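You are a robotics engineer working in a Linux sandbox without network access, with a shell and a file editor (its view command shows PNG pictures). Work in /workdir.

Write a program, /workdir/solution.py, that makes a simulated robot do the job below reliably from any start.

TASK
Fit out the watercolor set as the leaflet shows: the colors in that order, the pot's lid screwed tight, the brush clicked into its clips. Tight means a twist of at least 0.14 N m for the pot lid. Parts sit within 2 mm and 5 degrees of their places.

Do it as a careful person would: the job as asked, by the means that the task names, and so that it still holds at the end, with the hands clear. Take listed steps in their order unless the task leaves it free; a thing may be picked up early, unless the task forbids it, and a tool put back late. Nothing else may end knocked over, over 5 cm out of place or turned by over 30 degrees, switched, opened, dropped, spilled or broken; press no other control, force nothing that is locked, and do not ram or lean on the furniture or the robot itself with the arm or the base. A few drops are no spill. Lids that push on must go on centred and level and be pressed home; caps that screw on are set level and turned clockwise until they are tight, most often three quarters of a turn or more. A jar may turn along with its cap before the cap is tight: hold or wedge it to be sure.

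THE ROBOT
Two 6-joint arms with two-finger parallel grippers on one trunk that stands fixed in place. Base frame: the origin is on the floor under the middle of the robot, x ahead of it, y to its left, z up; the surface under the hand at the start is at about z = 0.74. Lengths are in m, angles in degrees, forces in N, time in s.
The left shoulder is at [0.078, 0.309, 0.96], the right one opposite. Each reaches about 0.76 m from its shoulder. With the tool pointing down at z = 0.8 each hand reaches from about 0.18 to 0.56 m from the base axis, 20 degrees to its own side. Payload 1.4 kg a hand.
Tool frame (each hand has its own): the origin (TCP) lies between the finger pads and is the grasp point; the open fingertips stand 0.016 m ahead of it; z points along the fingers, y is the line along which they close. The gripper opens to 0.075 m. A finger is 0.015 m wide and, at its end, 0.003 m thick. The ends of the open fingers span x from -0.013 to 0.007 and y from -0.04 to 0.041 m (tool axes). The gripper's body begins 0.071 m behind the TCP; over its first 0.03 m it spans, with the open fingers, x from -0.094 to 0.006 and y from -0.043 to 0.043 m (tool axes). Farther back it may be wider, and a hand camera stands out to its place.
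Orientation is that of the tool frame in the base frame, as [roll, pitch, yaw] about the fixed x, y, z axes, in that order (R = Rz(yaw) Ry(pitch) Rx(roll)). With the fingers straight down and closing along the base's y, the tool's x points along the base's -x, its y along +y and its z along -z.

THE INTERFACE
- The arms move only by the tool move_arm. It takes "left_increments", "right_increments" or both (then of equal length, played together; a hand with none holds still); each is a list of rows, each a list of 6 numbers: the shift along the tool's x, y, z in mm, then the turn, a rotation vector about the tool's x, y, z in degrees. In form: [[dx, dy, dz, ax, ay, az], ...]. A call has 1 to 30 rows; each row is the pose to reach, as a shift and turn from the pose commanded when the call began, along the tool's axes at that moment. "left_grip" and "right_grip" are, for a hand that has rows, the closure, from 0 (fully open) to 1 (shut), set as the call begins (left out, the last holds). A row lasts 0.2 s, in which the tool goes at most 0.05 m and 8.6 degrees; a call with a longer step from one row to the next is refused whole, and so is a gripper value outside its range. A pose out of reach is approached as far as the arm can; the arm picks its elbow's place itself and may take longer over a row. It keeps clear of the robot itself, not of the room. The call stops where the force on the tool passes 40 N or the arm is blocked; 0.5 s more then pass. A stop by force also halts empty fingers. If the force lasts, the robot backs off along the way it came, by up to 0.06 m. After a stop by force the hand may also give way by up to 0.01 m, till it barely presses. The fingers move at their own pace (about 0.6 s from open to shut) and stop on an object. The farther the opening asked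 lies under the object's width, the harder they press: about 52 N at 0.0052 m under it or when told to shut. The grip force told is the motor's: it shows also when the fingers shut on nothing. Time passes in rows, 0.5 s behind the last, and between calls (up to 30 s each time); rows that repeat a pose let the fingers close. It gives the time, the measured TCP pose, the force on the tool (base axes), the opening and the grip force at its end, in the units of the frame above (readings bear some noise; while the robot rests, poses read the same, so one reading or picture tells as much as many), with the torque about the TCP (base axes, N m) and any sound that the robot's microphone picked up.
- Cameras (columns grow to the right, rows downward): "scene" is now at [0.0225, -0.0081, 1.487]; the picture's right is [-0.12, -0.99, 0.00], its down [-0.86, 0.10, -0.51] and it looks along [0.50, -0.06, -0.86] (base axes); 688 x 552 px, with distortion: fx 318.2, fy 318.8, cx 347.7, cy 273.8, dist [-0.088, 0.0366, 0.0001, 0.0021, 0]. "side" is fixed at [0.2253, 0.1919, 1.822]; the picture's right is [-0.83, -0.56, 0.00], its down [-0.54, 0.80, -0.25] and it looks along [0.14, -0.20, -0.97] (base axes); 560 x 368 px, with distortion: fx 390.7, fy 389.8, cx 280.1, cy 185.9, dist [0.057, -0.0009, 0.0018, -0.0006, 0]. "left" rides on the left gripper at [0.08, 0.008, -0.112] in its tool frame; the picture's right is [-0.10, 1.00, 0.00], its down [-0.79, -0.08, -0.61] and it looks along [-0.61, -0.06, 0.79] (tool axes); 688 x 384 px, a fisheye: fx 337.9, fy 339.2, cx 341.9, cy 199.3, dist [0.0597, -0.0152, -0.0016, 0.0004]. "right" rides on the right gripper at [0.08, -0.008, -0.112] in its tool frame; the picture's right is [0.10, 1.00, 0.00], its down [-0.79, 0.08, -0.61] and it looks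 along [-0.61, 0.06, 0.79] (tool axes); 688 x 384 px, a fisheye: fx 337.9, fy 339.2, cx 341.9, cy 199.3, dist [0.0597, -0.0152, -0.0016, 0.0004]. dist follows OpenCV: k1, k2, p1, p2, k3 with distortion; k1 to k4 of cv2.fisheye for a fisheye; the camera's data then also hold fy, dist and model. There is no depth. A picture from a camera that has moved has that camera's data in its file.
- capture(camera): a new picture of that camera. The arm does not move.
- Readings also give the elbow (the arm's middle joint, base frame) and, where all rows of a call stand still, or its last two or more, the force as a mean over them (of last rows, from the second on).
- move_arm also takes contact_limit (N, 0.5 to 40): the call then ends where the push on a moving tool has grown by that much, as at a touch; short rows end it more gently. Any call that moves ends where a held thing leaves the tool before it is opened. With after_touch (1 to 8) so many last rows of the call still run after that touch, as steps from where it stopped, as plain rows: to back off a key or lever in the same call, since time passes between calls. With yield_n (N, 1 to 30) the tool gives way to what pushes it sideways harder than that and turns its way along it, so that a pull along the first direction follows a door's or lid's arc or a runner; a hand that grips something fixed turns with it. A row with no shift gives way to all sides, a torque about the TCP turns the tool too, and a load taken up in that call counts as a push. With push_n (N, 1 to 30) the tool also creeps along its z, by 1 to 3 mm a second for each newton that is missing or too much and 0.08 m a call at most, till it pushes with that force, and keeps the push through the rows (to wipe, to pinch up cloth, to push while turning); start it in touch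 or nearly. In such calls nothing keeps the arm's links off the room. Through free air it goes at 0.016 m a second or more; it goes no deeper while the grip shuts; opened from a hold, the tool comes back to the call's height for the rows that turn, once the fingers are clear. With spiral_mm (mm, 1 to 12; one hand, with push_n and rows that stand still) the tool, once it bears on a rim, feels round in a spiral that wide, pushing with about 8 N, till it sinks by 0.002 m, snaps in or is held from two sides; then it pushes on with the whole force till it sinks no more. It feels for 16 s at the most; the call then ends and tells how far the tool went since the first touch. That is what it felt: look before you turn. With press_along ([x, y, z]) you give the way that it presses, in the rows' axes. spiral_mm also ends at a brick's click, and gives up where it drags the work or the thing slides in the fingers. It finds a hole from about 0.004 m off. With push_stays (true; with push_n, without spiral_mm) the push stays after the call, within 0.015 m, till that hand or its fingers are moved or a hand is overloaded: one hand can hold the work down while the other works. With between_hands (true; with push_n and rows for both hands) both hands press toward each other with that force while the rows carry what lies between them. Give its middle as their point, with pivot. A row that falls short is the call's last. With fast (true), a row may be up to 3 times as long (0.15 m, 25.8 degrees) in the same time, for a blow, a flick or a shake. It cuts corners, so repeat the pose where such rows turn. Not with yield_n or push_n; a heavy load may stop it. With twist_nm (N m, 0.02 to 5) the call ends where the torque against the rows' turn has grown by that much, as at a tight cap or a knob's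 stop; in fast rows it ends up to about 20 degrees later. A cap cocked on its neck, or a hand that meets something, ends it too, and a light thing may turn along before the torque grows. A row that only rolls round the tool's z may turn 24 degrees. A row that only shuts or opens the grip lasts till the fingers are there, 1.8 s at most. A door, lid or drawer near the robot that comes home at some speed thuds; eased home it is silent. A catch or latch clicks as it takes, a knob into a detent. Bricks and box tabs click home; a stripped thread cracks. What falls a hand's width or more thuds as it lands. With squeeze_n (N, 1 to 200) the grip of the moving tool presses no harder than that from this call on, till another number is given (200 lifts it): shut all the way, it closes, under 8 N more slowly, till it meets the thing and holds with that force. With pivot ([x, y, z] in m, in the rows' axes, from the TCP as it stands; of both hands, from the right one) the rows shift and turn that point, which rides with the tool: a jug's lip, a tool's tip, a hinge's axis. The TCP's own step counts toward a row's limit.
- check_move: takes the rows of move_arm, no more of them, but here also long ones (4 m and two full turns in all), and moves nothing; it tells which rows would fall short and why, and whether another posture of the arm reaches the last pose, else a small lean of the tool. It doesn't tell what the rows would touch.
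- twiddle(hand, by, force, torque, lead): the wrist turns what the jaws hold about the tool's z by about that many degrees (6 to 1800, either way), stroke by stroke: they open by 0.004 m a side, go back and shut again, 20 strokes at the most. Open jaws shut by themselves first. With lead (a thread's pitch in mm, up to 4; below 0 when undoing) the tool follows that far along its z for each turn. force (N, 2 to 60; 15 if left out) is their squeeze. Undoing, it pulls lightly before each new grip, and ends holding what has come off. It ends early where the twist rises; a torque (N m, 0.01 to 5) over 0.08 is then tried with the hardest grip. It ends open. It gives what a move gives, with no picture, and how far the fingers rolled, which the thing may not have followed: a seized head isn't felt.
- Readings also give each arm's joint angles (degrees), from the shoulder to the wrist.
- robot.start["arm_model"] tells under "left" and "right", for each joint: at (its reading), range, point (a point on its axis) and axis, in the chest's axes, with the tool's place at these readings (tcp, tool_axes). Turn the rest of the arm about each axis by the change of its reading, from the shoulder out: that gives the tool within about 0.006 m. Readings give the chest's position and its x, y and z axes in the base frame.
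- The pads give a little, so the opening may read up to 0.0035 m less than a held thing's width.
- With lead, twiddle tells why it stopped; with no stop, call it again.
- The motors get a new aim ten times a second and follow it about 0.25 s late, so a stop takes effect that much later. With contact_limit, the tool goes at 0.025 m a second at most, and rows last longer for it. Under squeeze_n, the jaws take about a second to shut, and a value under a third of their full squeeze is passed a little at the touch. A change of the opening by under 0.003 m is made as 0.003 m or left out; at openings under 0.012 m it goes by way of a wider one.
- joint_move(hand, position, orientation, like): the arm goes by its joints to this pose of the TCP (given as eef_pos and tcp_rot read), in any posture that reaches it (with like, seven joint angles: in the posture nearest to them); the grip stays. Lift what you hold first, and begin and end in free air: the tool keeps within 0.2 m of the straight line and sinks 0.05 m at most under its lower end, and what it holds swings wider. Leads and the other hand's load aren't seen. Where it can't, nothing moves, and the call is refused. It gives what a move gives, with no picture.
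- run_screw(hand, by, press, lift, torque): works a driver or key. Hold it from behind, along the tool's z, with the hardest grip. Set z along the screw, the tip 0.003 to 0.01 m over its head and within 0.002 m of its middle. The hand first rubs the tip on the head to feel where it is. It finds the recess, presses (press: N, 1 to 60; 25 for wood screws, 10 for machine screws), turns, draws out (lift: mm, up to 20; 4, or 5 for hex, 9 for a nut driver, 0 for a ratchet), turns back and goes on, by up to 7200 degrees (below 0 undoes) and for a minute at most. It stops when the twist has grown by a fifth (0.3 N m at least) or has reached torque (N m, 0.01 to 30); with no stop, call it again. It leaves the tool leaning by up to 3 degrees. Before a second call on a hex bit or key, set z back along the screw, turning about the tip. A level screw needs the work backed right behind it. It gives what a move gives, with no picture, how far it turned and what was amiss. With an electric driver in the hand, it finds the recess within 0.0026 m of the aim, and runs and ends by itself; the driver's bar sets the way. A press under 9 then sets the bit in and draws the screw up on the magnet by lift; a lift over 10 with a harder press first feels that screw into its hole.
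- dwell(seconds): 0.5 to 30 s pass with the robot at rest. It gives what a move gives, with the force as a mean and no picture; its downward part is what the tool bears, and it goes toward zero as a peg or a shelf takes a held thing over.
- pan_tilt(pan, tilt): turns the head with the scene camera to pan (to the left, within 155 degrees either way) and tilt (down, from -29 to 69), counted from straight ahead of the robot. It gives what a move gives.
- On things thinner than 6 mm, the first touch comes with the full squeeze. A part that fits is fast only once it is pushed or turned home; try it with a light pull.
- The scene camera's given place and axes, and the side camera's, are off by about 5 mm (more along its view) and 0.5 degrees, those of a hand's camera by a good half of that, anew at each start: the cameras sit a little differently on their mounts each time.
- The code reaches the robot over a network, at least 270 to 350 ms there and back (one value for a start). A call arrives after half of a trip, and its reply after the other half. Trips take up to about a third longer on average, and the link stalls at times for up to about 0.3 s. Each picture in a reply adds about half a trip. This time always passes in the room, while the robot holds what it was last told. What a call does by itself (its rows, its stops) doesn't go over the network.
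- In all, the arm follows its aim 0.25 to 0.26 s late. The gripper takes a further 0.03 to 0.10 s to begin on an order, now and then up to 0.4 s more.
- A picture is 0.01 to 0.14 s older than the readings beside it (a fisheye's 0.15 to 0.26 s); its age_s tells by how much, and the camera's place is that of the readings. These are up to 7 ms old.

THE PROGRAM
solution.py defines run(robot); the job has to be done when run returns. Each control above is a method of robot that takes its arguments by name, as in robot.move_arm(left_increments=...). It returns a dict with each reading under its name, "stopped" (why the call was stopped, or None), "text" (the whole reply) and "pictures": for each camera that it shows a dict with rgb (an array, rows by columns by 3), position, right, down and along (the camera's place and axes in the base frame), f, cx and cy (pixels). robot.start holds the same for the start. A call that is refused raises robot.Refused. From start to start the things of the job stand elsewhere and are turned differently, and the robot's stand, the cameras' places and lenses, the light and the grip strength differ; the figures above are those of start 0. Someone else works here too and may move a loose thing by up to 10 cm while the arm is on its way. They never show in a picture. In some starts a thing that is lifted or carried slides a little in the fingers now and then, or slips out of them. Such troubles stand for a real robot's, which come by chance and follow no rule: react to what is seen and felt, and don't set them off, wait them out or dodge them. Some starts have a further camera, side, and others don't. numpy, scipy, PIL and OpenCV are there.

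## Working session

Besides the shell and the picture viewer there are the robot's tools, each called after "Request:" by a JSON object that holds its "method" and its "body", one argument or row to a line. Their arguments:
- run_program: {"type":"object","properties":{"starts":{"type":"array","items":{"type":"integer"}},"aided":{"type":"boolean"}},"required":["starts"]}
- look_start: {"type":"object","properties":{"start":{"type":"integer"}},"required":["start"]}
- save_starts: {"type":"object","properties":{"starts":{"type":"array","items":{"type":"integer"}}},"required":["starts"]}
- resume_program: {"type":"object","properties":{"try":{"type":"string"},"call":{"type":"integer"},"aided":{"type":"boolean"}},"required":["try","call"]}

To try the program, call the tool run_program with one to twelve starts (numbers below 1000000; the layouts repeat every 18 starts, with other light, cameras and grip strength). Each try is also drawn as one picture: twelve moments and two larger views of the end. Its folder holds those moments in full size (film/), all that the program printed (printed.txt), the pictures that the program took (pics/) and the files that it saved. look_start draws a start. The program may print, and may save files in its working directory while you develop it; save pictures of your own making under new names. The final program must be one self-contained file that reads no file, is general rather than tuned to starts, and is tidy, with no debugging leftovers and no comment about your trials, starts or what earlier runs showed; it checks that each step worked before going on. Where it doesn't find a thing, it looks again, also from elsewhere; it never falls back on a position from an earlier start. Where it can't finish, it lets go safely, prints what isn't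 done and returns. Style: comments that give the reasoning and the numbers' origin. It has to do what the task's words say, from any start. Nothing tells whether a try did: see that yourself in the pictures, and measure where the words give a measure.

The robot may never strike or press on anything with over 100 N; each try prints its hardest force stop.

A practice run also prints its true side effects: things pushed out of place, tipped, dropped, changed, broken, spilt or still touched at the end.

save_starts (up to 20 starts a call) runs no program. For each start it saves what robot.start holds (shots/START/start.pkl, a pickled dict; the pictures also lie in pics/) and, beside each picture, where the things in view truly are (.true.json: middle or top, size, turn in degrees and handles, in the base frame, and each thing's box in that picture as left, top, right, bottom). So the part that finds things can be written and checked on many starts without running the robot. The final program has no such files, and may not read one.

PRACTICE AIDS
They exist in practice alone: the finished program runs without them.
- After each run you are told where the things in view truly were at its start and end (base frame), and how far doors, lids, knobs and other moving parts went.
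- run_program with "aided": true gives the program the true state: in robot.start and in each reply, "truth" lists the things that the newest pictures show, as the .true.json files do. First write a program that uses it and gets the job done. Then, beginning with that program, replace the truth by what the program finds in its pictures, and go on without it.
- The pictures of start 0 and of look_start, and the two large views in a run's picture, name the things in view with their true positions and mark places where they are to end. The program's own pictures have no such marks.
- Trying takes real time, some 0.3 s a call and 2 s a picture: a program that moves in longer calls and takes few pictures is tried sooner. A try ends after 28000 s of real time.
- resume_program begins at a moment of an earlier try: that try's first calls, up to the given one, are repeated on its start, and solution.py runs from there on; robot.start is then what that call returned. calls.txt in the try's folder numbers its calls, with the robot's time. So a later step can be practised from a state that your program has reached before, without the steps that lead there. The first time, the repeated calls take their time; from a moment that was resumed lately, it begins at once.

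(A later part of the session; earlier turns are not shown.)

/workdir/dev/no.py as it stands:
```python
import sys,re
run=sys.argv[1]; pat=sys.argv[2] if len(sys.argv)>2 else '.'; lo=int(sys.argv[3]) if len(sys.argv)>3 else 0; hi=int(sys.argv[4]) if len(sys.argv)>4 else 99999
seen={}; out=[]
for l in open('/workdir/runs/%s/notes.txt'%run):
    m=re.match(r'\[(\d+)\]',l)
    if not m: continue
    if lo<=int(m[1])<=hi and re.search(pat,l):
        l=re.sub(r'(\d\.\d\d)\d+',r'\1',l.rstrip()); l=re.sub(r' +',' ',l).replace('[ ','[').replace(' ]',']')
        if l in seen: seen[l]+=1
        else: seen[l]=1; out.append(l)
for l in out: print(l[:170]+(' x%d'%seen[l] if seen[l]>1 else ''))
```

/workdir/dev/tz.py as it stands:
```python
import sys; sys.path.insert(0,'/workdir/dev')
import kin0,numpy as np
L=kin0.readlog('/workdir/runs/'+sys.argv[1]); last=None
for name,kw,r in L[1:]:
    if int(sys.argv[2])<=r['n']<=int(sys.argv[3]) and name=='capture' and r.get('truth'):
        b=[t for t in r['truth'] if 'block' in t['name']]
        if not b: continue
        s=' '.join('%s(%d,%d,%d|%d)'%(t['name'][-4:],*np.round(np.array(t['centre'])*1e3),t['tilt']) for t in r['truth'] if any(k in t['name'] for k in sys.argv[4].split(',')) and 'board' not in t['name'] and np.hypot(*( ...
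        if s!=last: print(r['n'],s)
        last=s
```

Request:
{"method": "run_program", "body": {
  "starts": [55,73,67,85,66,64,68,57,60,63,61,70],
  "aided": true
}}

```text
start 55: the program ran to its end; ended at 1294 s after 507 calls; force stops 1, the hardest at 40 N; side effects: none; picture: runs/028_start55/film.png
truly, at the start (base frame, m): paint set block middle [0.576, -0.112, 0.755], turned -93.0 degrees; pan rack middle [0.582, 0.155, 0.754], turned -92.0 degrees; pan rack middle [0.733, -0.022, 0.746], turned 118.0 degrees; watercolor cake middle [0.507, 0.132, 0.755], turned -95.0 degrees; watercolor cake middle [0.399, 0.006, 0.747], turned 107.0 degrees; watercolor cake middle [0.509, 0.184, 0.755], turned -89.0 degrees; watercolor cake middle [0.366, -0.245, 0.747], turned 49.0 degrees; watercolor cake middle [0.723, -0.166, 0.747], turned 89.0 degrees; watercolor cake middle [0.531, 0.083, 0.755], turned 83.0 degrees; watercolor cake middle [0.524, 0.24, 0.755], turned -27.0 degrees; watercolor cake middle [0.401, -0.079, 0.747], turned -43.0 degrees; water pot middle [0.428, -0.192, 0.763], turned 63.0 degrees; mixing dish middle [0.538, -0.394, 0.757], turned 83.0 degrees; pot lid middle [0.628, -0.482, 0.746], turned 47.0 degrees; travel brush middle [0.475, -0.335, 0.761], turned -90.0 degrees; brush and pot board middle [0.55, -0.345, 0.751], turned -90.0 degrees
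truly, at the end (base frame, m):

start 73: the program ran to its end; ended at 605 s after 263 calls; force stops 0; side effects: none; picture: runs/028_start73/film.png
truly, at the start (base frame, m): paint set block middle [0.576, -0.112, 0.755], turned -93.0 degrees; pan rack middle [0.582, 0.155, 0.754], turned -92.0 degrees; pan rack middle [0.733, -0.022, 0.746], turned 118.0 degrees; watercolor cake middle [0.507, 0.132, 0.755], turned -95.0 degrees; watercolor cake middle [0.399, 0.006, 0.747], turned 107.0 degrees; watercolor cake middle [0.509, 0.184, 0.755], turned -89.0 degrees; watercolor cake middle [0.366, -0.245, 0.747], turned 49.0 degrees; watercolor cake middle [0.723, -0.166, 0.747], turned 89.0 degrees; watercolor cake middle [0.531, 0.083, 0.755], turned 83.0 degrees; watercolor cake middle [0.524, 0.24, 0.755], turned -27.0 degrees; watercolor cake middle [0.401, -0.079, 0.747], turned -43.0 degrees; water pot middle [0.428, -0.192, 0.763], turned 63.0 degrees; mixing dish middle [0.538, -0.394, 0.757], turned 83.0 degrees; pot lid middle [0.628, -0.482, 0.746], turned 47.0 degrees; travel brush middle [0.475, -0.335, 0.761], turned -90.0 degrees; brush and pot board middle [0.55, -0.345, 0.751], turned -90.0 degrees
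truly, at the end (base frame, m): paint set block middle [0.571, -0.112, 0.755], turned -92.0 degrees; pan rack middle [0.582, 0.155, 0.754], turned -92.0 degrees; pan rack middle [0.617, -0.074, 0.759], turned 88.0 degrees; watercolor cake middle [0.507, 0.132, 0.755], turned -95.0 degrees; watercolor cake middle [0.399, 0.006, 0.747], turned 107.0 degrees; watercolor cake middle [0.509, 0.184, 0.755], turned -89.0 degrees; watercolor cake middle [0.366, -0.245, 0.747], turned 49.0 degrees; watercolor cake middle [0.618, -0.037, 0.768], turned 89.0 degrees; watercolor cake middle [0.531, 0.083, 0.755], turned 83.0 degrees; watercolor cake middle [0.524, 0.24, 0.755], turned -27.0 degrees; watercolor cake middle [0.401, -0.079, 0.747], turned -43.0 degrees; water pot middle [0.614, -0.178, 0.776], turned 21.0 degrees; mixing dish middle [0.538, -0.394, 0.757], turned 83.0 degrees; pot lid middle [0.614, -0.178, 0.799], turned 96.0 degrees; travel brush middle [0.508, -0.1, 0.769], turned -91.0 degrees; brush and pot board middle [0.55, -0.345, 0.751], turned -90.0 degrees

start 67: the program ran to its end; ended at 450 s after 195 calls; force stops 0; side effects: none; picture: runs/028_start67/film.png
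truly, at the start (base frame, m): paint set block middle [0.574, 0.015, 0.755], turned -90.0 degrees; pan rack middle [0.578, 0.258, 0.754], turned 94.0 degrees; pan rack middle [0.728, 0.03, 0.746], turned 86.0 degrees; watercolor cake middle [0.516, 0.227, 0.755], turned -93.0 degrees; watercolor cake middle [0.418, 0.381, 0.747], turned 147.0 degrees; watercolor cake middle [0.516, 0.279, 0.755], turned -87.0 degrees; watercolor cake middle [0.374, 0.32, 0.747], turned -143.0 degrees; watercolor cake middle [0.453, 0.158, 0.755], turned -109.0 degrees; watercolor cake middle [0.432, 0.307, 0.755], turned 114.0 degrees; watercolor cake middle [0.555, 0.379, 0.751], turned -176.0 degrees; watercolor cake middle [0.605, 0.361, 0.755], turned 122.0 degrees; water pot middle [0.71, -0.263, 0.763], turned -35.0 degrees; mixing dish middle [0.518, -0.239, 0.757], turned 93.0 degrees; pot lid middle [0.425, -0.082, 0.746], turned -165.0 degrees; travel brush middle [0.475, -0.235, 0.761], turned -90.0 degrees; brush and pot board middle [0.55, -0.245, 0.751], turned -90.0 degrees
truly, at the end (base frame, m): paint set block middle [0.574, 0.015, 0.755], turned -90.0 degrees; pan rack middle [0.578, 0.258, 0.754], turned 94.0 degrees; pan rack middle [0.618, 0.053, 0.759], turned 90.0 degrees; watercolor cake middle [0.516, 0.227, 0.755], turned -93.0 degrees; watercolor cake middle [0.418, 0.381, 0.747], turned 147.0 degrees; watercolor cake middle [0.516, 0.279, 0.755], turned -87.0 degrees; watercolor cake middle [0.374, 0.32, 0.747], turned -143.0 degrees; watercolor cake middle [0.453, 0.158, 0.755], turned -109.0 degrees; watercolor cake middle [0.432, 0.307, 0.755], turned 114.0 degrees; watercolor cake middle [0.555, 0.379, 0.751], turned -176.0 degrees; watercolor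 cake middle [0.605, 0.361, 0.755], turned 122.0 degrees; water pot middle [0.617, -0.052, 0.776], turned 0.0 degrees; mixing dish middle [0.518, -0.239, 0.757], turned 93.0 degrees; pot lid middle [0.617, -0.052, 0.799], turned -178.0 degrees; travel brush middle [0.51, 0.025, 0.769], turned -90.0 degrees; yellow t-shirt middle [0.572, -0.523, 0.762], its own corners (two of the hem, then the upper outer ends) [[0.521, -0.53, 0.745], [0.54, -0.521, 0.742], [0.61, -0.58, 0.741], [0.488, -0.445, 0.741]], the middle of its top edge [0.62, -0.479, 0.742], 22% lying open

start 85: the program ran to its end; ended at 988 s after 447 calls; force stops 0; side effects: none; picture: runs/028_start85/film.png
truly, at the start (base frame, m): paint set block middle [0.574, 0.015, 0.755], turned -90.0 degrees; pan rack middle [0.578, 0.258, 0.754], turned 94.0 degrees; pan rack middle [0.728, 0.03, 0.746], turned 86.0 degrees; watercolor cake middle [0.516, 0.227, 0.755], turned -93.0 degrees; watercolor cake middle [0.418, 0.381, 0.747], turned 147.0 degrees; watercolor cake middle [0.516, 0.279, 0.755], turned -87.0 degrees; watercolor cake middle [0.374, 0.32, 0.747], turned -143.0 degrees; watercolor cake middle [0.453, 0.158, 0.755], turned -109.0 degrees; watercolor cake middle [0.432, 0.307, 0.755], turned 114.0 degrees; watercolor cake middle [0.555, 0.379, 0.751], turned -176.0 degrees; watercolor cake middle [0.605, 0.361, 0.755], turned 122.0 degrees; water pot middle [0.71, -0.263, 0.763], turned -35.0 degrees; mixing dish middle [0.518, -0.239, 0.757], turned 93.0 degrees; pot lid middle [0.425, -0.082, 0.746], turned -165.0 degrees; travel brush middle [0.475, -0.235, 0.761], turned -90.0 degrees; pan board middle [0.55, 0.253, 0.744], turned -90.0 degrees
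truly, at the end (base frame, m): paint set block middle [0.56, 0.016, 0.755], turned -85.0 degrees; pan rack middle [0.578, 0.258, 0.754], turned 94.0 degrees; pan rack middle [0.414, 0.028, 0.746], turned 60.0 degrees; watercolor cake middle [0.516, 0.227, 0.755], turned -93.0 degrees; watercolor cake middle [0.418, 0.381, 0.747], turned 147.0 degrees; watercolor cake middle [0.516, 0.279, 0.755], turned -87.0 degrees; watercolor cake middle [0.374, 0.32, 0.747], turned -143.0 degrees; watercolor cake middle [0.539, 0.161, 0.755], turned -13.0 degrees; watercolor cake middle [0.432, 0.307, 0.755], turned 114.0 degrees; watercolor cake middle [0.555, 0.379, 0.751], turned -176.0 degrees; watercolor cake middle [0.605, 0.361, 0.755], turned 122.0 degrees; water pot middle [0.61, -0.045, 0.776], turned -43.0 degrees; mixing dish middle [0.518, -0.239, 0.757], turned 93.0 degrees; pot lid middle [0.61, -0.045, 0.799], turned -161.0 degrees; travel brush middle [0.495, 0.02, 0.769], turned -84.0 degrees; yellow t-shirt middle [0.572, -0.523, 0.762], its own corners (two of the hem, then the upper outer ends) [[0.521, -0.53, 0.745], [0.54, -0.521, 0.742], [0.61, -0.58, 0.741], [0.488, -0.445, 0.741]], the middle of its top edge [0.62, -0.479, 0.742], 22% lying open

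start 66: the program ran to its end; ended at 1353 s after 523 calls; force stops 2, the hardest at 40 N; side effects: none; picture: runs/028_start66/film.png
truly, at the start (base frame, m): paint set block middle [0.508, -0.08, 0.755], turned 9.0 degrees; pan rack middle [0.53, 0.154, 0.754], turned -89.0 degrees; pan rack middle [0.615, 0.133, 0.754], turned -178.0 degrees; watercolor cake middle [0.456, 0.127, 0.755], turned -92.0 degrees; watercolor cake middle [0.363, 0.196, 0.755], turned 84.0 degrees; watercolor cake middle [0.456, 0.179, 0.755], turned -86.0 degrees; watercolor cake middle [0.703, 0.076, 0.747], turned -70.0 degrees; watercolor cake middle [0.7, -0.032, 0.747], turned -169.0 degrees; watercolor cake middle [0.361, -0.025, 0.747], turned -17.0 degrees; watercolor cake middle [0.44, 0.28, 0.749], turned -95.0 degrees; watercolor cake middle [0.567, 0.272, 0.752], turned -179.0 degrees; water pot middle [0.412, -0.22, 0.763], turned 107.0 degrees; mixing dish middle [0.528, -0.33, 0.757], turned 12.0 degrees; pot lid middle [0.592, -0.251, 0.754], turned 69.0 degrees; travel brush middle [0.425, -0.335, 0.761], turned -90.0 degrees; brush and pot board middle [0.5, -0.345, 0.751], turned -90.0 degrees
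truly, at the end (base frame, m):

start 64: the program ran to its end; ended at 551 s after 248 calls; force stops 0; side effects: none; picture: runs/028_start64/film.png
truly, at the start (base frame, m): paint set block middle [0.554, -0.008, 0.755], turned -97.0 degrees; pan rack middle [0.547, 0.291, 0.754], turned -91.0 degrees; pan rack middle [0.63, 0.34, 0.754], turned -59.0 degrees; watercolor cake middle [0.498, 0.219, 0.755], turned 8.0 degrees; watercolor cake middle [0.564, 0.199, 0.755], turned -86.0 degrees; watercolor cake middle [0.466, 0.279, 0.755], turned -87.0 degrees; watercolor cake middle [0.374, 0.079, 0.747], turned 80.0 degrees; watercolor cake middle [0.416, 0.136, 0.752], turned 179.0 degrees; watercolor cake middle [0.336, 0.356, 0.747], turned -2.0 degrees; watercolor cake middle [0.496, 0.351, 0.755], turned 47.0 degrees; watercolor cake middle [0.368, -0.035, 0.747], turned 150.0 degrees; water pot middle [0.312, -0.112, 0.763], turned -131.0 degrees; mixing dish middle [0.494, -0.303, 0.757], turned 152.0 degrees; pot lid middle [0.327, -0.249, 0.746], turned -162.0 degrees; travel brush middle [0.439, -0.251, 0.761], turned -89.0 degrees; pan board middle [0.5, 0.253, 0.744], turned -90.0 degrees
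truly, at the end (base frame, m): paint set block middle [0.555, -0.007, 0.755], turned -96.0 degrees; pan rack middle [0.547, 0.291, 0.754], turned -91.0 degrees; pan rack middle [0.63, 0.34, 0.754], turned -59.0 degrees; watercolor cake middle [0.498, 0.219, 0.755], turned 8.0 degrees; watercolor cake middle [0.564, 0.199, 0.755], turned -86.0 degrees; watercolor cake middle [0.466, 0.279, 0.755], turned -87.0 degrees; watercolor cake middle [0.374, 0.079, 0.747], turned 80.0 degrees; watercolor cake middle [0.416, 0.136, 0.752], turned 179.0 degrees; watercolor cake middle [0.336, 0.356, 0.747], turned -2.0 degrees; watercolor cake middle [0.496, 0.351, 0.755], turned 47.0 degrees; watercolor cake middle [0.368, -0.035, 0.747], turned 150.0 degrees; water pot middle [0.592, -0.078, 0.776], turned 5.0 degrees; mixing dish middle [0.493, -0.303, 0.757], turned 152.0 degrees; pot lid middle [0.592, -0.078, 0.799], turned -25.0 degrees; travel brush middle [0.492, 0.009, 0.769], turned -96.0 degrees; yellow t-shirt middle [0.522, -0.523, 0.762], its own corners (two of the hem, then the upper outer ends) [[0.471, -0.53, 0.745], [0.49, -0.521, 0.742], [0.56, -0.58, 0.741], [0.438, -0.445, 0.741]], the middle of its top edge [0.57, -0.479, 0.742], 22% lying open

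start 68: the program ran to its end; ended at 487 s after 226 calls; force stops 0; side effects: none; picture: runs/028_start68/film.png
truly, at the start (base frame, m): paint set block middle [0.448, -0.058, 0.755], turned -85.0 degrees; pan rack middle [0.443, 0.194, 0.754], turned -88.0 degrees; pan rack middle [0.594, -0.005, 0.746], turned 89.0 degrees; watercolor cake middle [0.393, 0.171, 0.755], turned 79.0 degrees; watercolor cake middle [0.514, 0.31, 0.754], turned 4.0 degrees; watercolor cake middle [0.368, 0.218, 0.755], turned -85.0 degrees; watercolor cake middle [0.228, 0.189, 0.747], turned -38.0 degrees; watercolor cake middle [0.237, -0.157, 0.747], turned -69.0 degrees; watercolor cake middle [0.28, 0.219, 0.755], turned 22.0 degrees; watercolor cake middle [0.39, 0.29, 0.755], turned 149.0 degrees; watercolor cake middle [0.511, 0.19, 0.755], turned 1.0 degrees; water pot middle [0.668, -0.288, 0.763], turned -67.0 degrees; mixing dish middle [0.363, -0.284, 0.757], turned 167.0 degrees; pot lid middle [0.572, -0.237, 0.746], turned -71.0 degrees; travel brush middle [0.311, -0.319, 0.761], turned -77.0 degrees; pan board middle [0.403, 0.193, 0.744], turned -88.0 degrees
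truly, at the end (base frame, m): paint set block middle [0.449, -0.057, 0.755], turned -84.0 degrees; pan rack middle [0.443, 0.194, 0.754], turned -88.0 degrees; pan rack middle [0.594, -0.005, 0.746], turned 89.0 degrees; watercolor cake middle [0.393, 0.171, 0.755], turned 79.0 degrees; watercolor cake middle [0.514, 0.31, 0.754], turned 4.0 degrees; watercolor cake middle [0.368, 0.218, 0.755], turned -85.0 degrees; watercolor cake middle [0.228, 0.189, 0.747], turned -38.0 degrees; watercolor cake middle [0.237, -0.157, 0.747], turned -69.0 degrees; watercolor cake middle [0.28, 0.219, 0.755], turned 22.0 degrees; watercolor cake middle [0.39, 0.29, 0.755], turned 149.0 degrees; watercolor cake middle [0.511, 0.19, 0.755], turned 1.0 degrees; water pot middle [0.499, -0.119, 0.776], turned -166.0 degrees; mixing dish middle [0.363, -0.284, 0.757], turned 167.0 degrees; pot lid middle [0.499, -0.119, 0.799], turned -86.0 degrees; travel brush middle [0.384, -0.054, 0.769], turned -84.0 degrees; yellow t-shirt middle [0.422, -0.573, 0.762], its own corners (two of the hem, then the upper outer ends) [[0.371, -0.58, 0.745], [0.39, -0.571, 0.742], [0.46, -0.63, 0.741], [0.338, -0.495, 0.741]], the middle of its top edge [0.47, -0.529, 0.742], 22% lying open

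start 57: the program ran to its end; ended at 600 s after 266 calls; force stops 0; side effects: none; picture: runs/028_start57/film.png
truly, at the start (base frame, m): paint set block middle [0.461, -0.051, 0.755], turned 102.0 degrees; pan rack middle [0.468, 0.209, 0.754], turned 93.0 degrees; pan rack middle [0.587, 0.284, 0.753], turned 167.0 degrees; watercolor cake middle [0.409, 0.179, 0.755], turned -92.0 degrees; watercolor cake middle [0.645, 0.104, 0.747], turned 122.0 degrees; watercolor cake middle [0.411, 0.262, 0.755], turned 163.0 degrees; watercolor cake middle [0.264, 0.158, 0.747], turned -133.0 degrees; watercolor cake middle [0.314, 0.042, 0.747], turned -175.0 degrees; watercolor cake middle [0.312, -0.031, 0.747], turned 90.0 degrees; watercolor cake middle [0.418, 0.334, 0.747], turned 135.0 degrees; watercolor cake middle [0.32, -0.14, 0.747], turned -140.0 degrees; water pot middle [0.619, -0.183, 0.763], turned -123.0 degrees; mixing dish middle [0.435, -0.326, 0.757], turned 178.0 degrees; pot lid middle [0.298, -0.393, 0.746], turned -165.0 degrees; travel brush middle [0.375, -0.285, 0.761], turned -90.0 degrees; pan board middle [0.442, 0.206, 0.744], turned -89.0 degrees
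truly, at the end (base frame, m): paint set block middle [0.461, -0.05, 0.755], turned 102.0 degrees; pan rack middle [0.468, 0.209, 0.754], turned 93.0 degrees; pan rack middle [0.587, 0.284, 0.753], turned 167.0 degrees; watercolor cake middle [0.409, 0.179, 0.755], turned -92.0 degrees; watercolor cake middle [0.645, 0.104, 0.747], turned 122.0 degrees; watercolor cake middle [0.411, 0.262, 0.755], turned 163.0 degrees; watercolor cake middle [0.264, 0.158, 0.747], turned -133.0 degrees; watercolor cake middle [0.314, 0.042, 0.747], turned -175.0 degrees; watercolor cake middle [0.312, -0.031, 0.747], turned 90.0 degrees; watercolor cake middle [0.418, 0.334, 0.747], turned 135.0 degrees; watercolor cake middle [0.32, -0.14, 0.747], turned -140.0 degrees; water pot middle [0.404, 0.006, 0.776], turned 122.0 degrees; mixing dish middle [0.435, -0.326, 0.757], turned 178.0 degrees; pot lid middle [0.404, 0.006, 0.799], turned -157.0 degrees; travel brush middle [0.525, -0.047, 0.769], turned 102.0 degrees; yellow t-shirt middle [0.472, -0.573, 0.762], its own corners (two of the hem, then the upper outer ends) [[0.421, -0.58, 0.745], [0.44, -0.571, 0.742], [0.51, -0.63, 0.741], [0.388, -0.495, 0.741]], the middle of its top edge [0.52, -0.529, 0.742], 22% lying open

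start 60: the program ran to its end; ended at 1301 s after 530 calls; force stops 0; side effects: none; picture: runs/028_start60/film.png
truly, at the start (base frame, m): paint set block middle [0.516, -0.053, 0.755], turned -6.0 degrees; pan rack middle [0.493, 0.198, 0.754], turned -91.0 degrees; pan rack middle [0.561, 0.318, 0.753], turned 15.0 degrees; watercolor cake middle [0.418, 0.15, 0.755], turned 24.0 degrees; watercolor cake middle [0.574, 0.122, 0.755], turned 141.0 degrees; watercolor cake middle [0.419, 0.225, 0.755], turned -88.0 degrees; watercolor cake middle [0.594, 0.194, 0.753], turned -150.0 degrees; watercolor cake middle [0.314, -0.023, 0.747], turned 165.0 degrees; watercolor cake middle [0.621, 0.069, 0.747], turned -91.0 degrees; watercolor cake middle [0.465, 0.317, 0.751], turned -93.0 degrees; watercolor cake middle [0.482, 0.067, 0.749], turned -97.0 degrees; water pot middle [0.271, -0.151, 0.763], turned 152.0 degrees; mixing dish middle [0.466, -0.31, 0.757], turned -83.0 degrees; pot lid middle [0.64, -0.256, 0.746], turned -126.0 degrees; travel brush middle [0.353, -0.288, 0.761], turned -88.0 degrees; brush and pot board middle [0.429, -0.296, 0.751], turned -88.0 degrees
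truly, at the end (base frame, m): paint set block middle [0.516, -0.052, 0.755], turned -6.0 degrees; pan rack middle [0.493, 0.198, 0.754], turned -91.0 degrees; pan rack middle [0.561, 0.318, 0.753], turned 15.0 degrees; watercolor cake middle [0.418, 0.15, 0.755], turned 24.0 degrees; watercolor cake middle [0.574, 0.122, 0.755], turned 141.0 degrees; watercolor cake middle [0.419, 0.225, 0.755], turned -88.0 degrees; watercolor cake middle [0.594, 0.194, 0.753], turned -150.0 degrees; watercolor cake middle [0.314, -0.023, 0.747], turned 165.0 degrees; watercolor cake middle [0.621, 0.069, 0.747], turned -91.0 degrees; watercolor cake middle [0.465, 0.317, 0.751], turned -93.0 degrees; watercolor cake middle [0.482, 0.067, 0.749], turned -97.0 degrees; water pot middle [0.587, -0.017, 0.776], turned 107.0 degrees; mixing dish middle [0.466, -0.31, 0.757], turned -83.0 degrees; pot lid middle [0.587, -0.017, 0.799], turned -52.0 degrees; travel brush middle [0.353, -0.288, 0.761], turned -88.0 degrees; pan board middle [0.453, 0.198, 0.744], turned -91.0 degrees

start 63: the program ran to its end; ended at 889 s after 397 calls; force stops 0; side effects: none; picture: runs/028_start63/film.png
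truly, at the start (base frame, m): paint set block middle [0.555, -0.007, 0.755], turned -175.0 degrees; pan rack middle [0.544, 0.268, 0.754], turned -90.0 degrees; pan rack middle [0.339, 0.215, 0.751], turned 81.0 degrees; watercolor cake middle [0.466, 0.227, 0.755], turned -93.0 degrees; watercolor cake middle [0.378, 0.03, 0.747], turned -16.0 degrees; watercolor cake middle [0.458, 0.301, 0.755], turned -114.0 degrees; watercolor cake middle [0.583, 0.354, 0.755], turned 40.0 degrees; watercolor cake middle [0.328, 0.0, 0.747], turned -32.0 degrees; watercolor cake middle [0.683, 0.122, 0.747], turned 105.0 degrees; watercolor cake middle [0.474, 0.356, 0.755], turned 35.0 degrees; watercolor cake middle [0.681, 0.197, 0.747], turned 167.0 degrees; water pot middle [0.599, -0.43, 0.758], turned -178.0 degrees; mixing dish middle [0.49, -0.298, 0.757], turned -101.0 degrees; pot lid middle [0.344, -0.134, 0.746], turned -159.0 degrees; travel brush middle [0.451, -0.23, 0.761], turned -103.0 degrees; pan board middle [0.5, 0.253, 0.744], turned -90.0 degrees
truly, at the end (base frame, m): paint set block middle [0.555, -0.007, 0.755], turned -175.0 degrees; pan rack middle [0.544, 0.268, 0.754], turned -90.0 degrees; pan rack middle [0.339, 0.215, 0.751], turned 81.0 degrees; watercolor cake middle [0.466, 0.227, 0.755], turned -93.0 degrees; watercolor cake middle [0.378, 0.03, 0.747], turned -16.0 degrees; watercolor cake middle [0.458, 0.301, 0.755], turned -114.0 degrees; watercolor cake middle [0.583, 0.354, 0.755], turned 40.0 degrees; watercolor cake middle [0.328, 0.0, 0.747], turned -32.0 degrees; watercolor cake middle [0.683, 0.122, 0.747], turned 105.0 degrees; watercolor cake middle [0.474, 0.356, 0.755], turned 35.0 degrees; watercolor cake middle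 [0.681, 0.197, 0.747], turned 167.0 degrees; water pot middle [0.494, -0.056, 0.776], turned -34.0 degrees; mixing dish middle [0.489, -0.298, 0.757], turned -101.0 degrees; pot lid middle [0.494, -0.056, 0.799], turned -80.0 degrees; travel brush middle [0.559, 0.058, 0.769], turned -175.0 degrees; yellow t-shirt middle [0.522, -0.523, 0.762], its own corners (two of the hem, then the upper outer ends) [[0.471, -0.53, 0.745], [0.49, -0.521, 0.742], [0.56, -0.58, 0.741], [0.438, -0.445, 0.741]], the middle of its top edge [0.57, -0.479, 0.742], 22% lying open

start 61: the program ran to its end; ended at 500 s after 227 calls; force stops 0; side effects: none; picture: runs/028_start61/film.png
truly, at the start (base frame, m): paint set block middle [0.536, -0.106, 0.755], turned -96.0 degrees; pan rack middle [0.548, 0.157, 0.754], turned -91.0 degrees; pan rack middle [0.678, 0.101, 0.751], turned -169.0 degrees; watercolor cake middle [0.494, 0.131, 0.755], turned 48.0 degrees; watercolor cake middle [0.329, 0.221, 0.747], turned -115.0 degrees; watercolor cake middle [0.475, 0.184, 0.755], turned -88.0 degrees; watercolor cake middle [0.343, -0.087, 0.747], turned 177.0 degrees; watercolor cake middle [0.35, 0.077, 0.749], turned 167.0 degrees; watercolor cake middle [0.536, 0.052, 0.755], turned 164.0 degrees; watercolor cake middle [0.476, 0.254, 0.755], turned 0.0 degrees; watercolor cake middle [0.621, 0.251, 0.755], turned -82.0 degrees; water pot middle [0.389, -0.202, 0.763], turned -97.0 degrees; mixing dish middle [0.461, -0.314, 0.757], turned -96.0 degrees; pot lid middle [0.567, -0.389, 0.754], turned 23.0 degrees; travel brush middle [0.415, -0.343, 0.761], turned -97.0 degrees; brush and pot board middle [0.488, -0.363, 0.751], turned -97.0 degrees
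truly, at the end (base frame, m): paint set block middle [0.536, -0.106, 0.755], turned -96.0 degrees; pan rack middle [0.548, 0.157, 0.754], turned -91.0 degrees; pan rack middle [0.678, 0.101, 0.751], turned -169.0 degrees; watercolor cake middle [0.494, 0.131, 0.755], turned 48.0 degrees; watercolor cake middle [0.329, 0.221, 0.747], turned -115.0 degrees; watercolor cake middle [0.475, 0.184, 0.755], turned -88.0 degrees; watercolor cake middle [0.343, -0.087, 0.747], turned 177.0 degrees; watercolor cake middle [0.35, 0.077, 0.749], turned 167.0 degrees; watercolor cake middle [0.536, 0.052, 0.755], turned 164.0 degrees; watercolor cake middle [0.476, 0.254, 0.755], turned 0.0 degrees; watercolor cake middle [0.621, 0.251, 0.755], turned -82.0 degrees; water pot middle [0.574, -0.176, 0.776], turned -107.0 degrees; mixing dish middle [0.461, -0.314, 0.757], turned -96.0 degrees; pot lid middle [0.574, -0.176, 0.799], turned -174.0 degrees; travel brush middle [0.474, -0.09, 0.769], turned -96.0 degrees; brush and pot board middle [0.488, -0.363, 0.751], turned -97.0 degrees

start 70: the program ran to its end; ended at 621 s after 273 calls; force stops 0; side effects: none; picture: runs/028_start70/film.png
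truly, at the start (base frame, m): paint set block middle [0.5, -0.163, 0.755], turned -88.0 degrees; pan rack middle [0.489, 0.099, 0.754], turned -88.0 degrees; pan rack middle [0.644, 0.022, 0.746], turned 85.0 degrees; watercolor cake middle [0.416, 0.07, 0.755], turned -91.0 degrees; watercolor cake middle [0.347, 0.001, 0.755], turned 50.0 degrees; watercolor cake middle [0.436, 0.123, 0.755], turned 157.0 degrees; watercolor cake middle [0.292, -0.18, 0.747], turned 173.0 degrees; watercolor cake middle [0.331, -0.053, 0.747], turned 79.0 degrees; watercolor cake middle [0.558, 0.205, 0.755], turned 112.0 degrees; watercolor cake middle [0.474, 0.205, 0.755], turned 125.0 degrees; watercolor cake middle [0.446, 0.262, 0.747], turned -168.0 degrees; water pot middle [0.618, -0.339, 0.758], turned 97.0 degrees; mixing dish middle [0.478, -0.443, 0.757], turned 55.0 degrees; pot lid middle [0.283, -0.393, 0.746], turned -40.0 degrees; travel brush middle [0.382, -0.398, 0.761], turned -91.0 degrees; brush and pot board middle [0.458, -0.408, 0.751], turned -91.0 degrees
truly, at the end (base frame, m): paint set block middle [0.5, -0.163, 0.755], turned -88.0 degrees; pan rack middle [0.489, 0.099, 0.754], turned -88.0 degrees; pan rack middle [0.644, 0.022, 0.746], turned 85.0 degrees; watercolor cake middle [0.416, 0.07, 0.755], turned -91.0 degrees; watercolor cake middle [0.347, 0.001, 0.755], turned 50.0 degrees; watercolor cake middle [0.436, 0.123, 0.755], turned 157.0 degrees; watercolor cake middle [0.292, -0.18, 0.747], turned 173.0 degrees; watercolor cake middle [0.331, -0.053, 0.747], turned 79.0 degrees; watercolor cake middle [0.558, 0.205, 0.755], turned 112.0 degrees; watercolor cake middle [0.474, 0.205, 0.755], turned 125.0 degrees; watercolor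 cake middle [0.446, 0.262, 0.747], turned -168.0 degrees; water pot middle [0.546, -0.227, 0.776], turned -155.0 degrees; mixing dish middle [0.478, -0.443, 0.757], turned 55.0 degrees; pot lid middle [0.546, -0.227, 0.799], turned 29.0 degrees; travel brush middle [0.436, -0.156, 0.769], turned -88.0 degrees; brush and pot board middle [0.457, -0.408, 0.751], turned -91.0 degrees
```

```bash
cd /workdir; for s in 55 73 67 85 66 64 68 57 60 63 61 70; do echo "== $s: $(grep -h 'TROUBLE\|CRASH\|CAPPED\|stopped' runs/028_start$s/notes.txt | sed 's/TROUBLE //; s/the //' | cut -c1-60 | tr '\n' ';' | cut -c1-760)"; done; echo; grep -h -A1 "\] set " runs/028_start*/notes.txt | grep -B1 "TRUE lid" | grep -v "^--" | paste - - | sed 's/\[[0-9]*\] set//; s/\[[0-9]*\] TRUE lid//; s/yaw.*//' | awk '{$1=$1};1' | paste - - | cut -c1-130
```

```text
== 55: [124] purple cake isn't where it was;[145] purple cake isn't where it was;[166] purple cake isn't where it was;[189] purple cake isn't where it was;[212] purple cake isn't where it was;[228] right stopped: stopped in row 5 (right hand): force on;[228] arm was stopped;[243] purple cake isn't where it was;[285] purple cake is nowhere to be seen;[317] purple cake is nowhere to be seen;[348] purple cake is nowhere to be seen;[380] purple cake is nowhere to be seen;[411] purple cake is nowhere to be seen;[444] purple cake is nowhere to be seen;[474] purple cake is nowhere to be seen;[507] purple cake is nowhere to be seen;[507] CAPPED;
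== 73: [105] right stopped: stopped in row 5 (right hand): held thi;[105] arm was stopped;
== 67: 
== 85: [97] rack isn't where it was;[120] rack isn't where it was;[154] fingers don't get hold of the rack;[165] block doesn't show where it was;[172] left stopped: stopped in row 5 (left hand): held thing;[172] arm was stopped;[384] lid isn't where it was;
== 66: [120] pink cake isn't where it was;[137] left stopped: stopped in row 5 (left hand): force on t;[137] arm was stopped;[154] pink cake isn't where it was;[209] left stopped: stopped in row 5 (left hand): force on t;[209] arm was stopped;[215] pink cake isn't where it was;[235] pink cake isn't where it was;[259] pink cake isn't where it was;[301] pink cake is nowhere to be seen;[332] pink cake is nowhere to be seen;[364] pink cake is nowhere to be seen;[395] pink cake is nowhere to be seen;[427] pink cake is nowhere to be seen;[459] pink cake is nowhere to be seen;[492] pink cake is nowhere to be seen;[523] pink cake is nowhere to be seen;[523] CAPPED;
== 64: 
== 68: 
== 57: [90] pot isn't where it was;
== 60: [136] lid doesn't go in;[261] pot is nowhere to be seen;[294] pot is nowhere to be seen;[326] pot is nowhere to be seen;[358] pot is nowhere to be seen;[390] pot is nowhere to be seen;[423] pot is out of reach;[465] pot is nowhere to be seen;[498] pot is nowhere to be seen;[530] CAPPED;
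== 63: [88] pot lies otherwise than was thought;[113] pot isn't where it was;[180] lid doesn't go in;[215] lid doesn't go in;[257] lid doesn't go in;
== 61: 
== 70: [82] pot lies otherwise than was thought;

[ 2.8 -2.2 6.2] tilt 1 [ 3.1 -1. 6.4] tilt 1	[-2.4 -1.9 8.5] tilt 1 [-2. -0.9 6.4] tilt 1
[ 3.4 -7.4 6. ] tilt 2 [ 4. -6.3 6.4] tilt 2	[-0.5 0.6 0.1] tilt 1 [-1.4 2. 0.4] tilt 1
[ 0.1 -0.4 1.8] tilt 1 [ 0.4 -0.5 1.4] tilt 0	[ 0.5 -0. 0.3] tilt 0 [-0.1 1.4 0.4] tilt 1
[ 0.4 -2.6 4.6] tilt 0 [-0.1 -1.3 4.4] tilt 1	[ 1.6 0.7 -0.5] tilt 0 [1.5 1.4 0.4] tilt 1
[4.5 4.9 7.8] tilt 1 [4. 4.3 9.5] tilt 1	[2.7 1.5 9.9] tilt 1 [ 3.3 1.2 10.5] tilt 0
[ 2.3 -1.4 7.3] tilt 1 [ 3.5 -0.8 7.5] tilt 1	[5.3 4.4 6.8] tilt 2 [5. 4.4 7.5] tilt 2
[4. 0.6 5.7] tilt 1 [4.4 0.3 6.5] tilt 1	[ 0.3 0.5 -0.6] tilt 0 [ 0.4 -0.1 0.5] tilt 1
[ 0.6 0.7 -0.7] tilt 0 [-0.2 -0.4 0.5] tilt 1	[-0.1 0.3 -0. ] tilt 0 [-0.3 -0.7 0.5] tilt 1
[-0.1 -0.1 0.6] tilt 0 [-0. 1.7 1.6] tilt 0	[-0.6 -0.9 -0.2] tilt 1 [-0.9 0.1 0.6] tilt 1
[-0.3 -0.8 -1.6] tilt 0 [0. 0.4 0.6] tilt 1	[-0.5 -0.3 1.8] tilt 1 [-0.6 0.3 0.6] tilt 1
[ 0.8 -2. 5.5] tilt 1 [ 0.7 -2.1 6.4] tilt 0	[-3.9 -1.6 6.7] tilt 1 [-4.3 -1.6 6.4] tilt 1
[ 0.1 -2.7 5.4] tilt 1 [-0.4 -3. 6.4] tilt 1	[-0.5 -0.8 5.6] tilt 1 [-0.2 -1. 6.4] tilt 1
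[-1.2 -1.5 4.9] tilt 1 [-1.3 -1.9 6.4] tilt 1	[-3.7 -1.2 6.9] tilt 1 [-3.2 -0.7 7.4] tilt 0
[ 2. -0.7 6. ] tilt 1 [ 1.8 -1.2 6.4] tilt 0	[-0.2 1.4 6.4] tilt 1 [-0. 1. 7.4] tilt 0
[-1.8 4.1 6.8] tilt 1 [-0.8 4.1 7.4] tilt 2	[0.7 2.8 6.2] tilt 1 [1.1 2.9 6.4] tilt 1
[-1.9 0.6 7.6] tilt 2 [-1. 1.1 7.4] tilt 2	[-0.8 -1.4 7.4] tilt 2 [-0.2 -1. 6.4] tilt 2
[-1. 0.7 0. ] tilt 1 [-0. 1. 0.4] tilt 1	[-0.1 0.1 2.8] tilt 1 [0.4 0.8 0.4] tilt 2
[0.2 0.4 1.8] tilt 1 [-0.1 0.3 0.4] tilt 0	[-1.9 -0.9 2.5] tilt 1 [-1.6 0.2 0.4] tilt 0
[ 0.4 1.2 -0. ] tilt 1 [1. 2. 0.7] tilt 2	[ 0.1 -0.4 0.1] tilt 1 [-0.1 -0.5 0.7] tilt 0
[-0.4 0. 2.1] tilt 1 [1.1 0.3 0.7] tilt 1	[-0.2 0.4 1.8] tilt 1 [1.3 1.1 0.7] tilt 1
[0.5 0.3 1.7] tilt 0 [ 0.5 -0.6 2.4] tilt 1	[-1.2 2.2 -0. ] tilt 1 [-2.7 1.7 1.5] tilt 1
[-0. 1.4 3.5] tilt 0 [1.1 0.3 3.5] tilt 1	[-0.6 1. 2.4] tilt 1 [-0. -0.6 2.5] tilt 1
[ 1.2 0.5 -1. ] tilt 1 [ 1.4 -0.6 0.5] tilt 0	[-0.7 -0.2 -0.5] tilt 0 [-0.1 -1.6 0.5] tilt 1
[1.7 2.9 5.4] tilt 2 [0.4 2.6 7.4] tilt 1	[-2.7 1. 4. ] tilt 1 [-3.7 0.8 6.4] tilt 0
[-1.8 1.4 2.5] tilt 1 [-2.7 0.7 4.4] tilt 1	[-0.2 0.3 -1.1] tilt 0 [-0.1 0.3 0.4] tilt 0
[ 1.7 0.5 -1.6] tilt 0 [1.3 0.3 0.4] tilt 0	[-1.7 1. 0.7] tilt 1 [-1. 1.1 1.4] tilt 1
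[1.9 2.9 5.1] tilt 0 [1.2 3.2 5.7] tilt 0	[1.5 2.4 5.4] tilt 1 [1.2 3.2 6.7] tilt 0
[-2.8 -0.6 1.3] tilt 1 [-3.6 0.1 2.7] tilt 1	[ 0.1 0.1 -0.3] tilt 0 [-0.8 -0.6 0.9] tilt 1
```

```bash
cd /workdir && python dev/no.py 028_start60 "insert|level|set |TRUE|JUDGE|TROUBLE|PLAN|locate" 95 262 | cut -c1-140 | head -48; python dev/tz.py 028_start60 100 260 "pot" | cut -c1-100 | head -14
```

```text
[95] level [0.8 -0.7 0.2 0.4 0.1 0.1] [3.6, 2.5, 0.5]
[96] set [2.1 0. -0.3] tilt 0
[96] TRUE pot [0.7 0.3 0.7] tilt 1 yaw 83.0 [0.75, 0.79]
[103] JUDGE pot seated 0.70/0.79 wrong 8 0.61 free 0.71/0.80 [0.1 -0.5 0.8 -0. -0.4 0.] [0.3 0.4 0.2 -0.1 -0. 2.]
[103] TRUE pot [0.7 0.3 0.7] tilt 0 yaw 83.0 [0.75, 0.79]
[103] PLAN lid right w 43 lean 36 36 cost 3.8 last
[114] insert (-1, 1) 1
[118] level [6.4 0.8 9.8 -0.8 -1.1 0.3] [0.5, 0.8, 0.8]
[119] set [4.5 4.9 7.8] tilt 1
[119] TRUE lid [4. 4.3 9.5] tilt 1 yaw 71.0 [0.80, 0.81]
[120] insert (-1, 1) 1
[123] level [2.9 -0.1 10.7 -0.7 -0.8 0.3] [1.4, 0.2, -0.9]
[124] set [2.7 1.5 9.9] tilt 1
[124] TRUE lid [3.3 1.2 10.5] tilt 0 yaw 71.0 [0.80, 0.81]
[125] insert (-1, 1) 1
[128] level [1.3 -0.6 7.2 -0.9 -1.1 0.1] [-1.7, -0.5, -1.0]
[129] set [2.3 -1.4 7.3] tilt 1
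[129] TRUE lid [3.5 -0.8 7.5] tilt 1 yaw 71.0 [0.8, 0.81]
[130] insert (-1, -1) 1
[134] level [4.3 -4.9 8. -0.9 -2.2 -0.1] [7.3, 4.6, 0.1]
[135] set [5.3 4.4 6.8] tilt 2
[135] TRUE lid [5. 4.4 7.5] tilt 2 yaw 71.0 [0.8, 0.81]
[136] TROUBLE the lid doesn't go in
[142] PLAN lid right w 43 lean 36 36 cost 4.8 last
[152] insert (-1, 1) 1
[156] level [3.6 -0.9 6.4 -0.9 -0.9 0.1] [1.0, -0.4, 0.3]
[157] set [4. 0.6 5.7] tilt 1
[157] TRUE lid [4.4 0.3 6.5] tilt 1 yaw -79.0 [0.79, 0.81]
[158] insert (-1, -1) 1
[162] level [-0.7 -2.4 -0.1 -0.2 -0.5 -0.4] [-0.7, 0.1, -0.7]
[163] set [0.3 0.5 -0.6] tilt 0
[163] TRUE lid [0.4 -0.1 0.5] tilt 1 yaw -80.0 [0.79, 0.80]
[170] JUDGE lid seated 0.70/0.80 wrong 1 0.49 free 0.70/0.79 [0.4 -1. -0.3 0.4 -0.3 -0.] [0.2 -1. -0.2 0.2 -0.1 -2.]
[170] TRUE lid [0.5 -1.1 -0.5] tilt 0 yaw -80.0 [0.79, 0.80]
[170] JUDGE pot seated 0.50/0.77 wrong 7 0.71 free 0.35/0.38 [0.7 -1.1 9.5 -1.9 -2.3 0.] [0.7 -0.7 -0. 0.1 0.1 -2.]
[170] TRUE pot [0.5 -1.1 0.5] tilt 0 yaw 79.0 [0.75, 0.79]
[170] PLAN lid right w 43 lean 36 36 cost 4.7 last
[179] insert (-1, 1) 1
[182] level [0.7 2.3 -0.6 -0.2 -0.1 -0.1] [-1.6, -0.8, -0.9]
[183] set [0.6 0.7 -0.7] tilt 0
[183] TRUE lid [-0.2 -0.4 0.5] tilt 1 yaw -50.0 [0.79, 0.80]
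[190] JUDGE lid seated 0.76/0.84 wrong 3 0.47 free 0.75/0.84 [-1.4 0.2 -0.5 0.3 -0.5 0.] [-1.7 0.3 -0.3 0.1 -0.3 -2.]
[190] TRUE lid [-1.2 -0.5 -0.5] tilt 0 yaw -50.0 [0.79, 0.80]
[190] JUDGE pot seated 0.54/0.85 wrong 6 0.78 free 0.37/0.39 [-1. 0.2 9.1 -0.2 -4.1 -0.] [-0.9 0.2 -0. 0. -0. 2.]
[190] TRUE pot [-1.2 -0.5 0.5] tilt 0 yaw -71.0 [0.75, 0.79]
[190] PLAN lid right w 43 lean 41 41 cost 5.3 last
[208] insert (-1, 1) 1
[211] level [1.2 1.7 1.1 -0.3 0.1 -0.2] [7.0, 2.0, -2.2]
101  pot(587,-16,776|0)
116  pot(587,-16,776|0)  lid(584,-9,824|6)
119  pot(587,-16,776|0)  lid(591,-12,809|1)
122  pot(587,-16,776|0)  lid(584,-9,822|7)
124  pot(587,-16,776|0)  lid(590,-15,810|0)
127  pot(587,-16,776|0)  lid(585,-11,821|7)
129  pot(588,-16,777|3)  lid(590,-17,807|1)
132  pot(586,-16,776|0)  lid(583,-18,823|6)
135  pot(591,-13,780|15)  lid(592,-12,807|2)
138  pot(586,-16,776|0)
154  pot(586,-16,776|0)  lid(581,-12,826|7)
157  pot(586,-16,776|0)  lid(591,-16,806|1)
160  pot(586,-16,776|0)  lid(581,-19,819|5)
163  pot(587,-16,776|1)  lid(587,-15,800|1)
```

```bash
cd /workdir && ls && wc -l src/*.py && ls runs | tail -15 && cat solution.py
```

```text
build.py
dev
pics
runs
shots
solution.py
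src
src_021
start0
tmp
   252 src/p1_base.py
   273 src/p2_shape.py
    84 src/p3_models.py
    53 src/p3b_grasps.py
    67 src/p4_find.py
   324 src/p4b_parts.py
    74 src/p5_kin.py
   240 src/p6_arm.py
   133 src/p7_terrain.py
   137 src/p7b_plan.py
   256 src/p8_bench.py
   171 src/p9_hands.py
   283 src/pA_fit.py
   186 src/pB_job.py
  2533 total
027_start49
027_start50
027_start52
028_start55
028_start57
028_start60
028_start61
028_start63
028_start64
028_start66
028_start67
028_start68
028_start70
028_start73
028_start85
import sys; sys.path.insert(0,'/workdir/dev')
from dbg import *
def run(robot):
    def go():
        job=Job(wrap(robot)); job.explore()
        hollow=lambda c: shift(np.r_[c,BLOCK_FLOOR]*MM)
        far=lambda p: p.T is not None and min(np.linalg.norm((p.centre-a.kin.foot)[:2]) for a in job.arms)>.66
        if any(far(p) for p in job.racks+job.rows[0]+job.rows[1]):
            rack=max(job.racks,key=far); job.install(rack,hollow(POCKETS[0]))
            for cake,x in zip([c for c in job.rows[0]+job.rows[1] if far(c)],CELLS):
                if rack.seat is not None: job.install(cake,rack.seat@shift(x*MM,0,RACK_FLOOR*MM))
            rounds=1
        else: rounds=4
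        job.install(job.pot,hollow(POT_RECESS))
        for k in range(rounds):
            if job.pot.seat is None: job.install(job.pot,hollow(POT_RECESS))
            job.lid.seat=None
            job.install(job.lid,raised(job.pot.seat,LID_SET*MM),job.pot)
        job.install(job.brush,shift(np.array(BRUSH_PLACE)*MM)@ry(-90))
        job.finish(); note('UNDONE',job.undone())
    guarded(go,2000,14)
```

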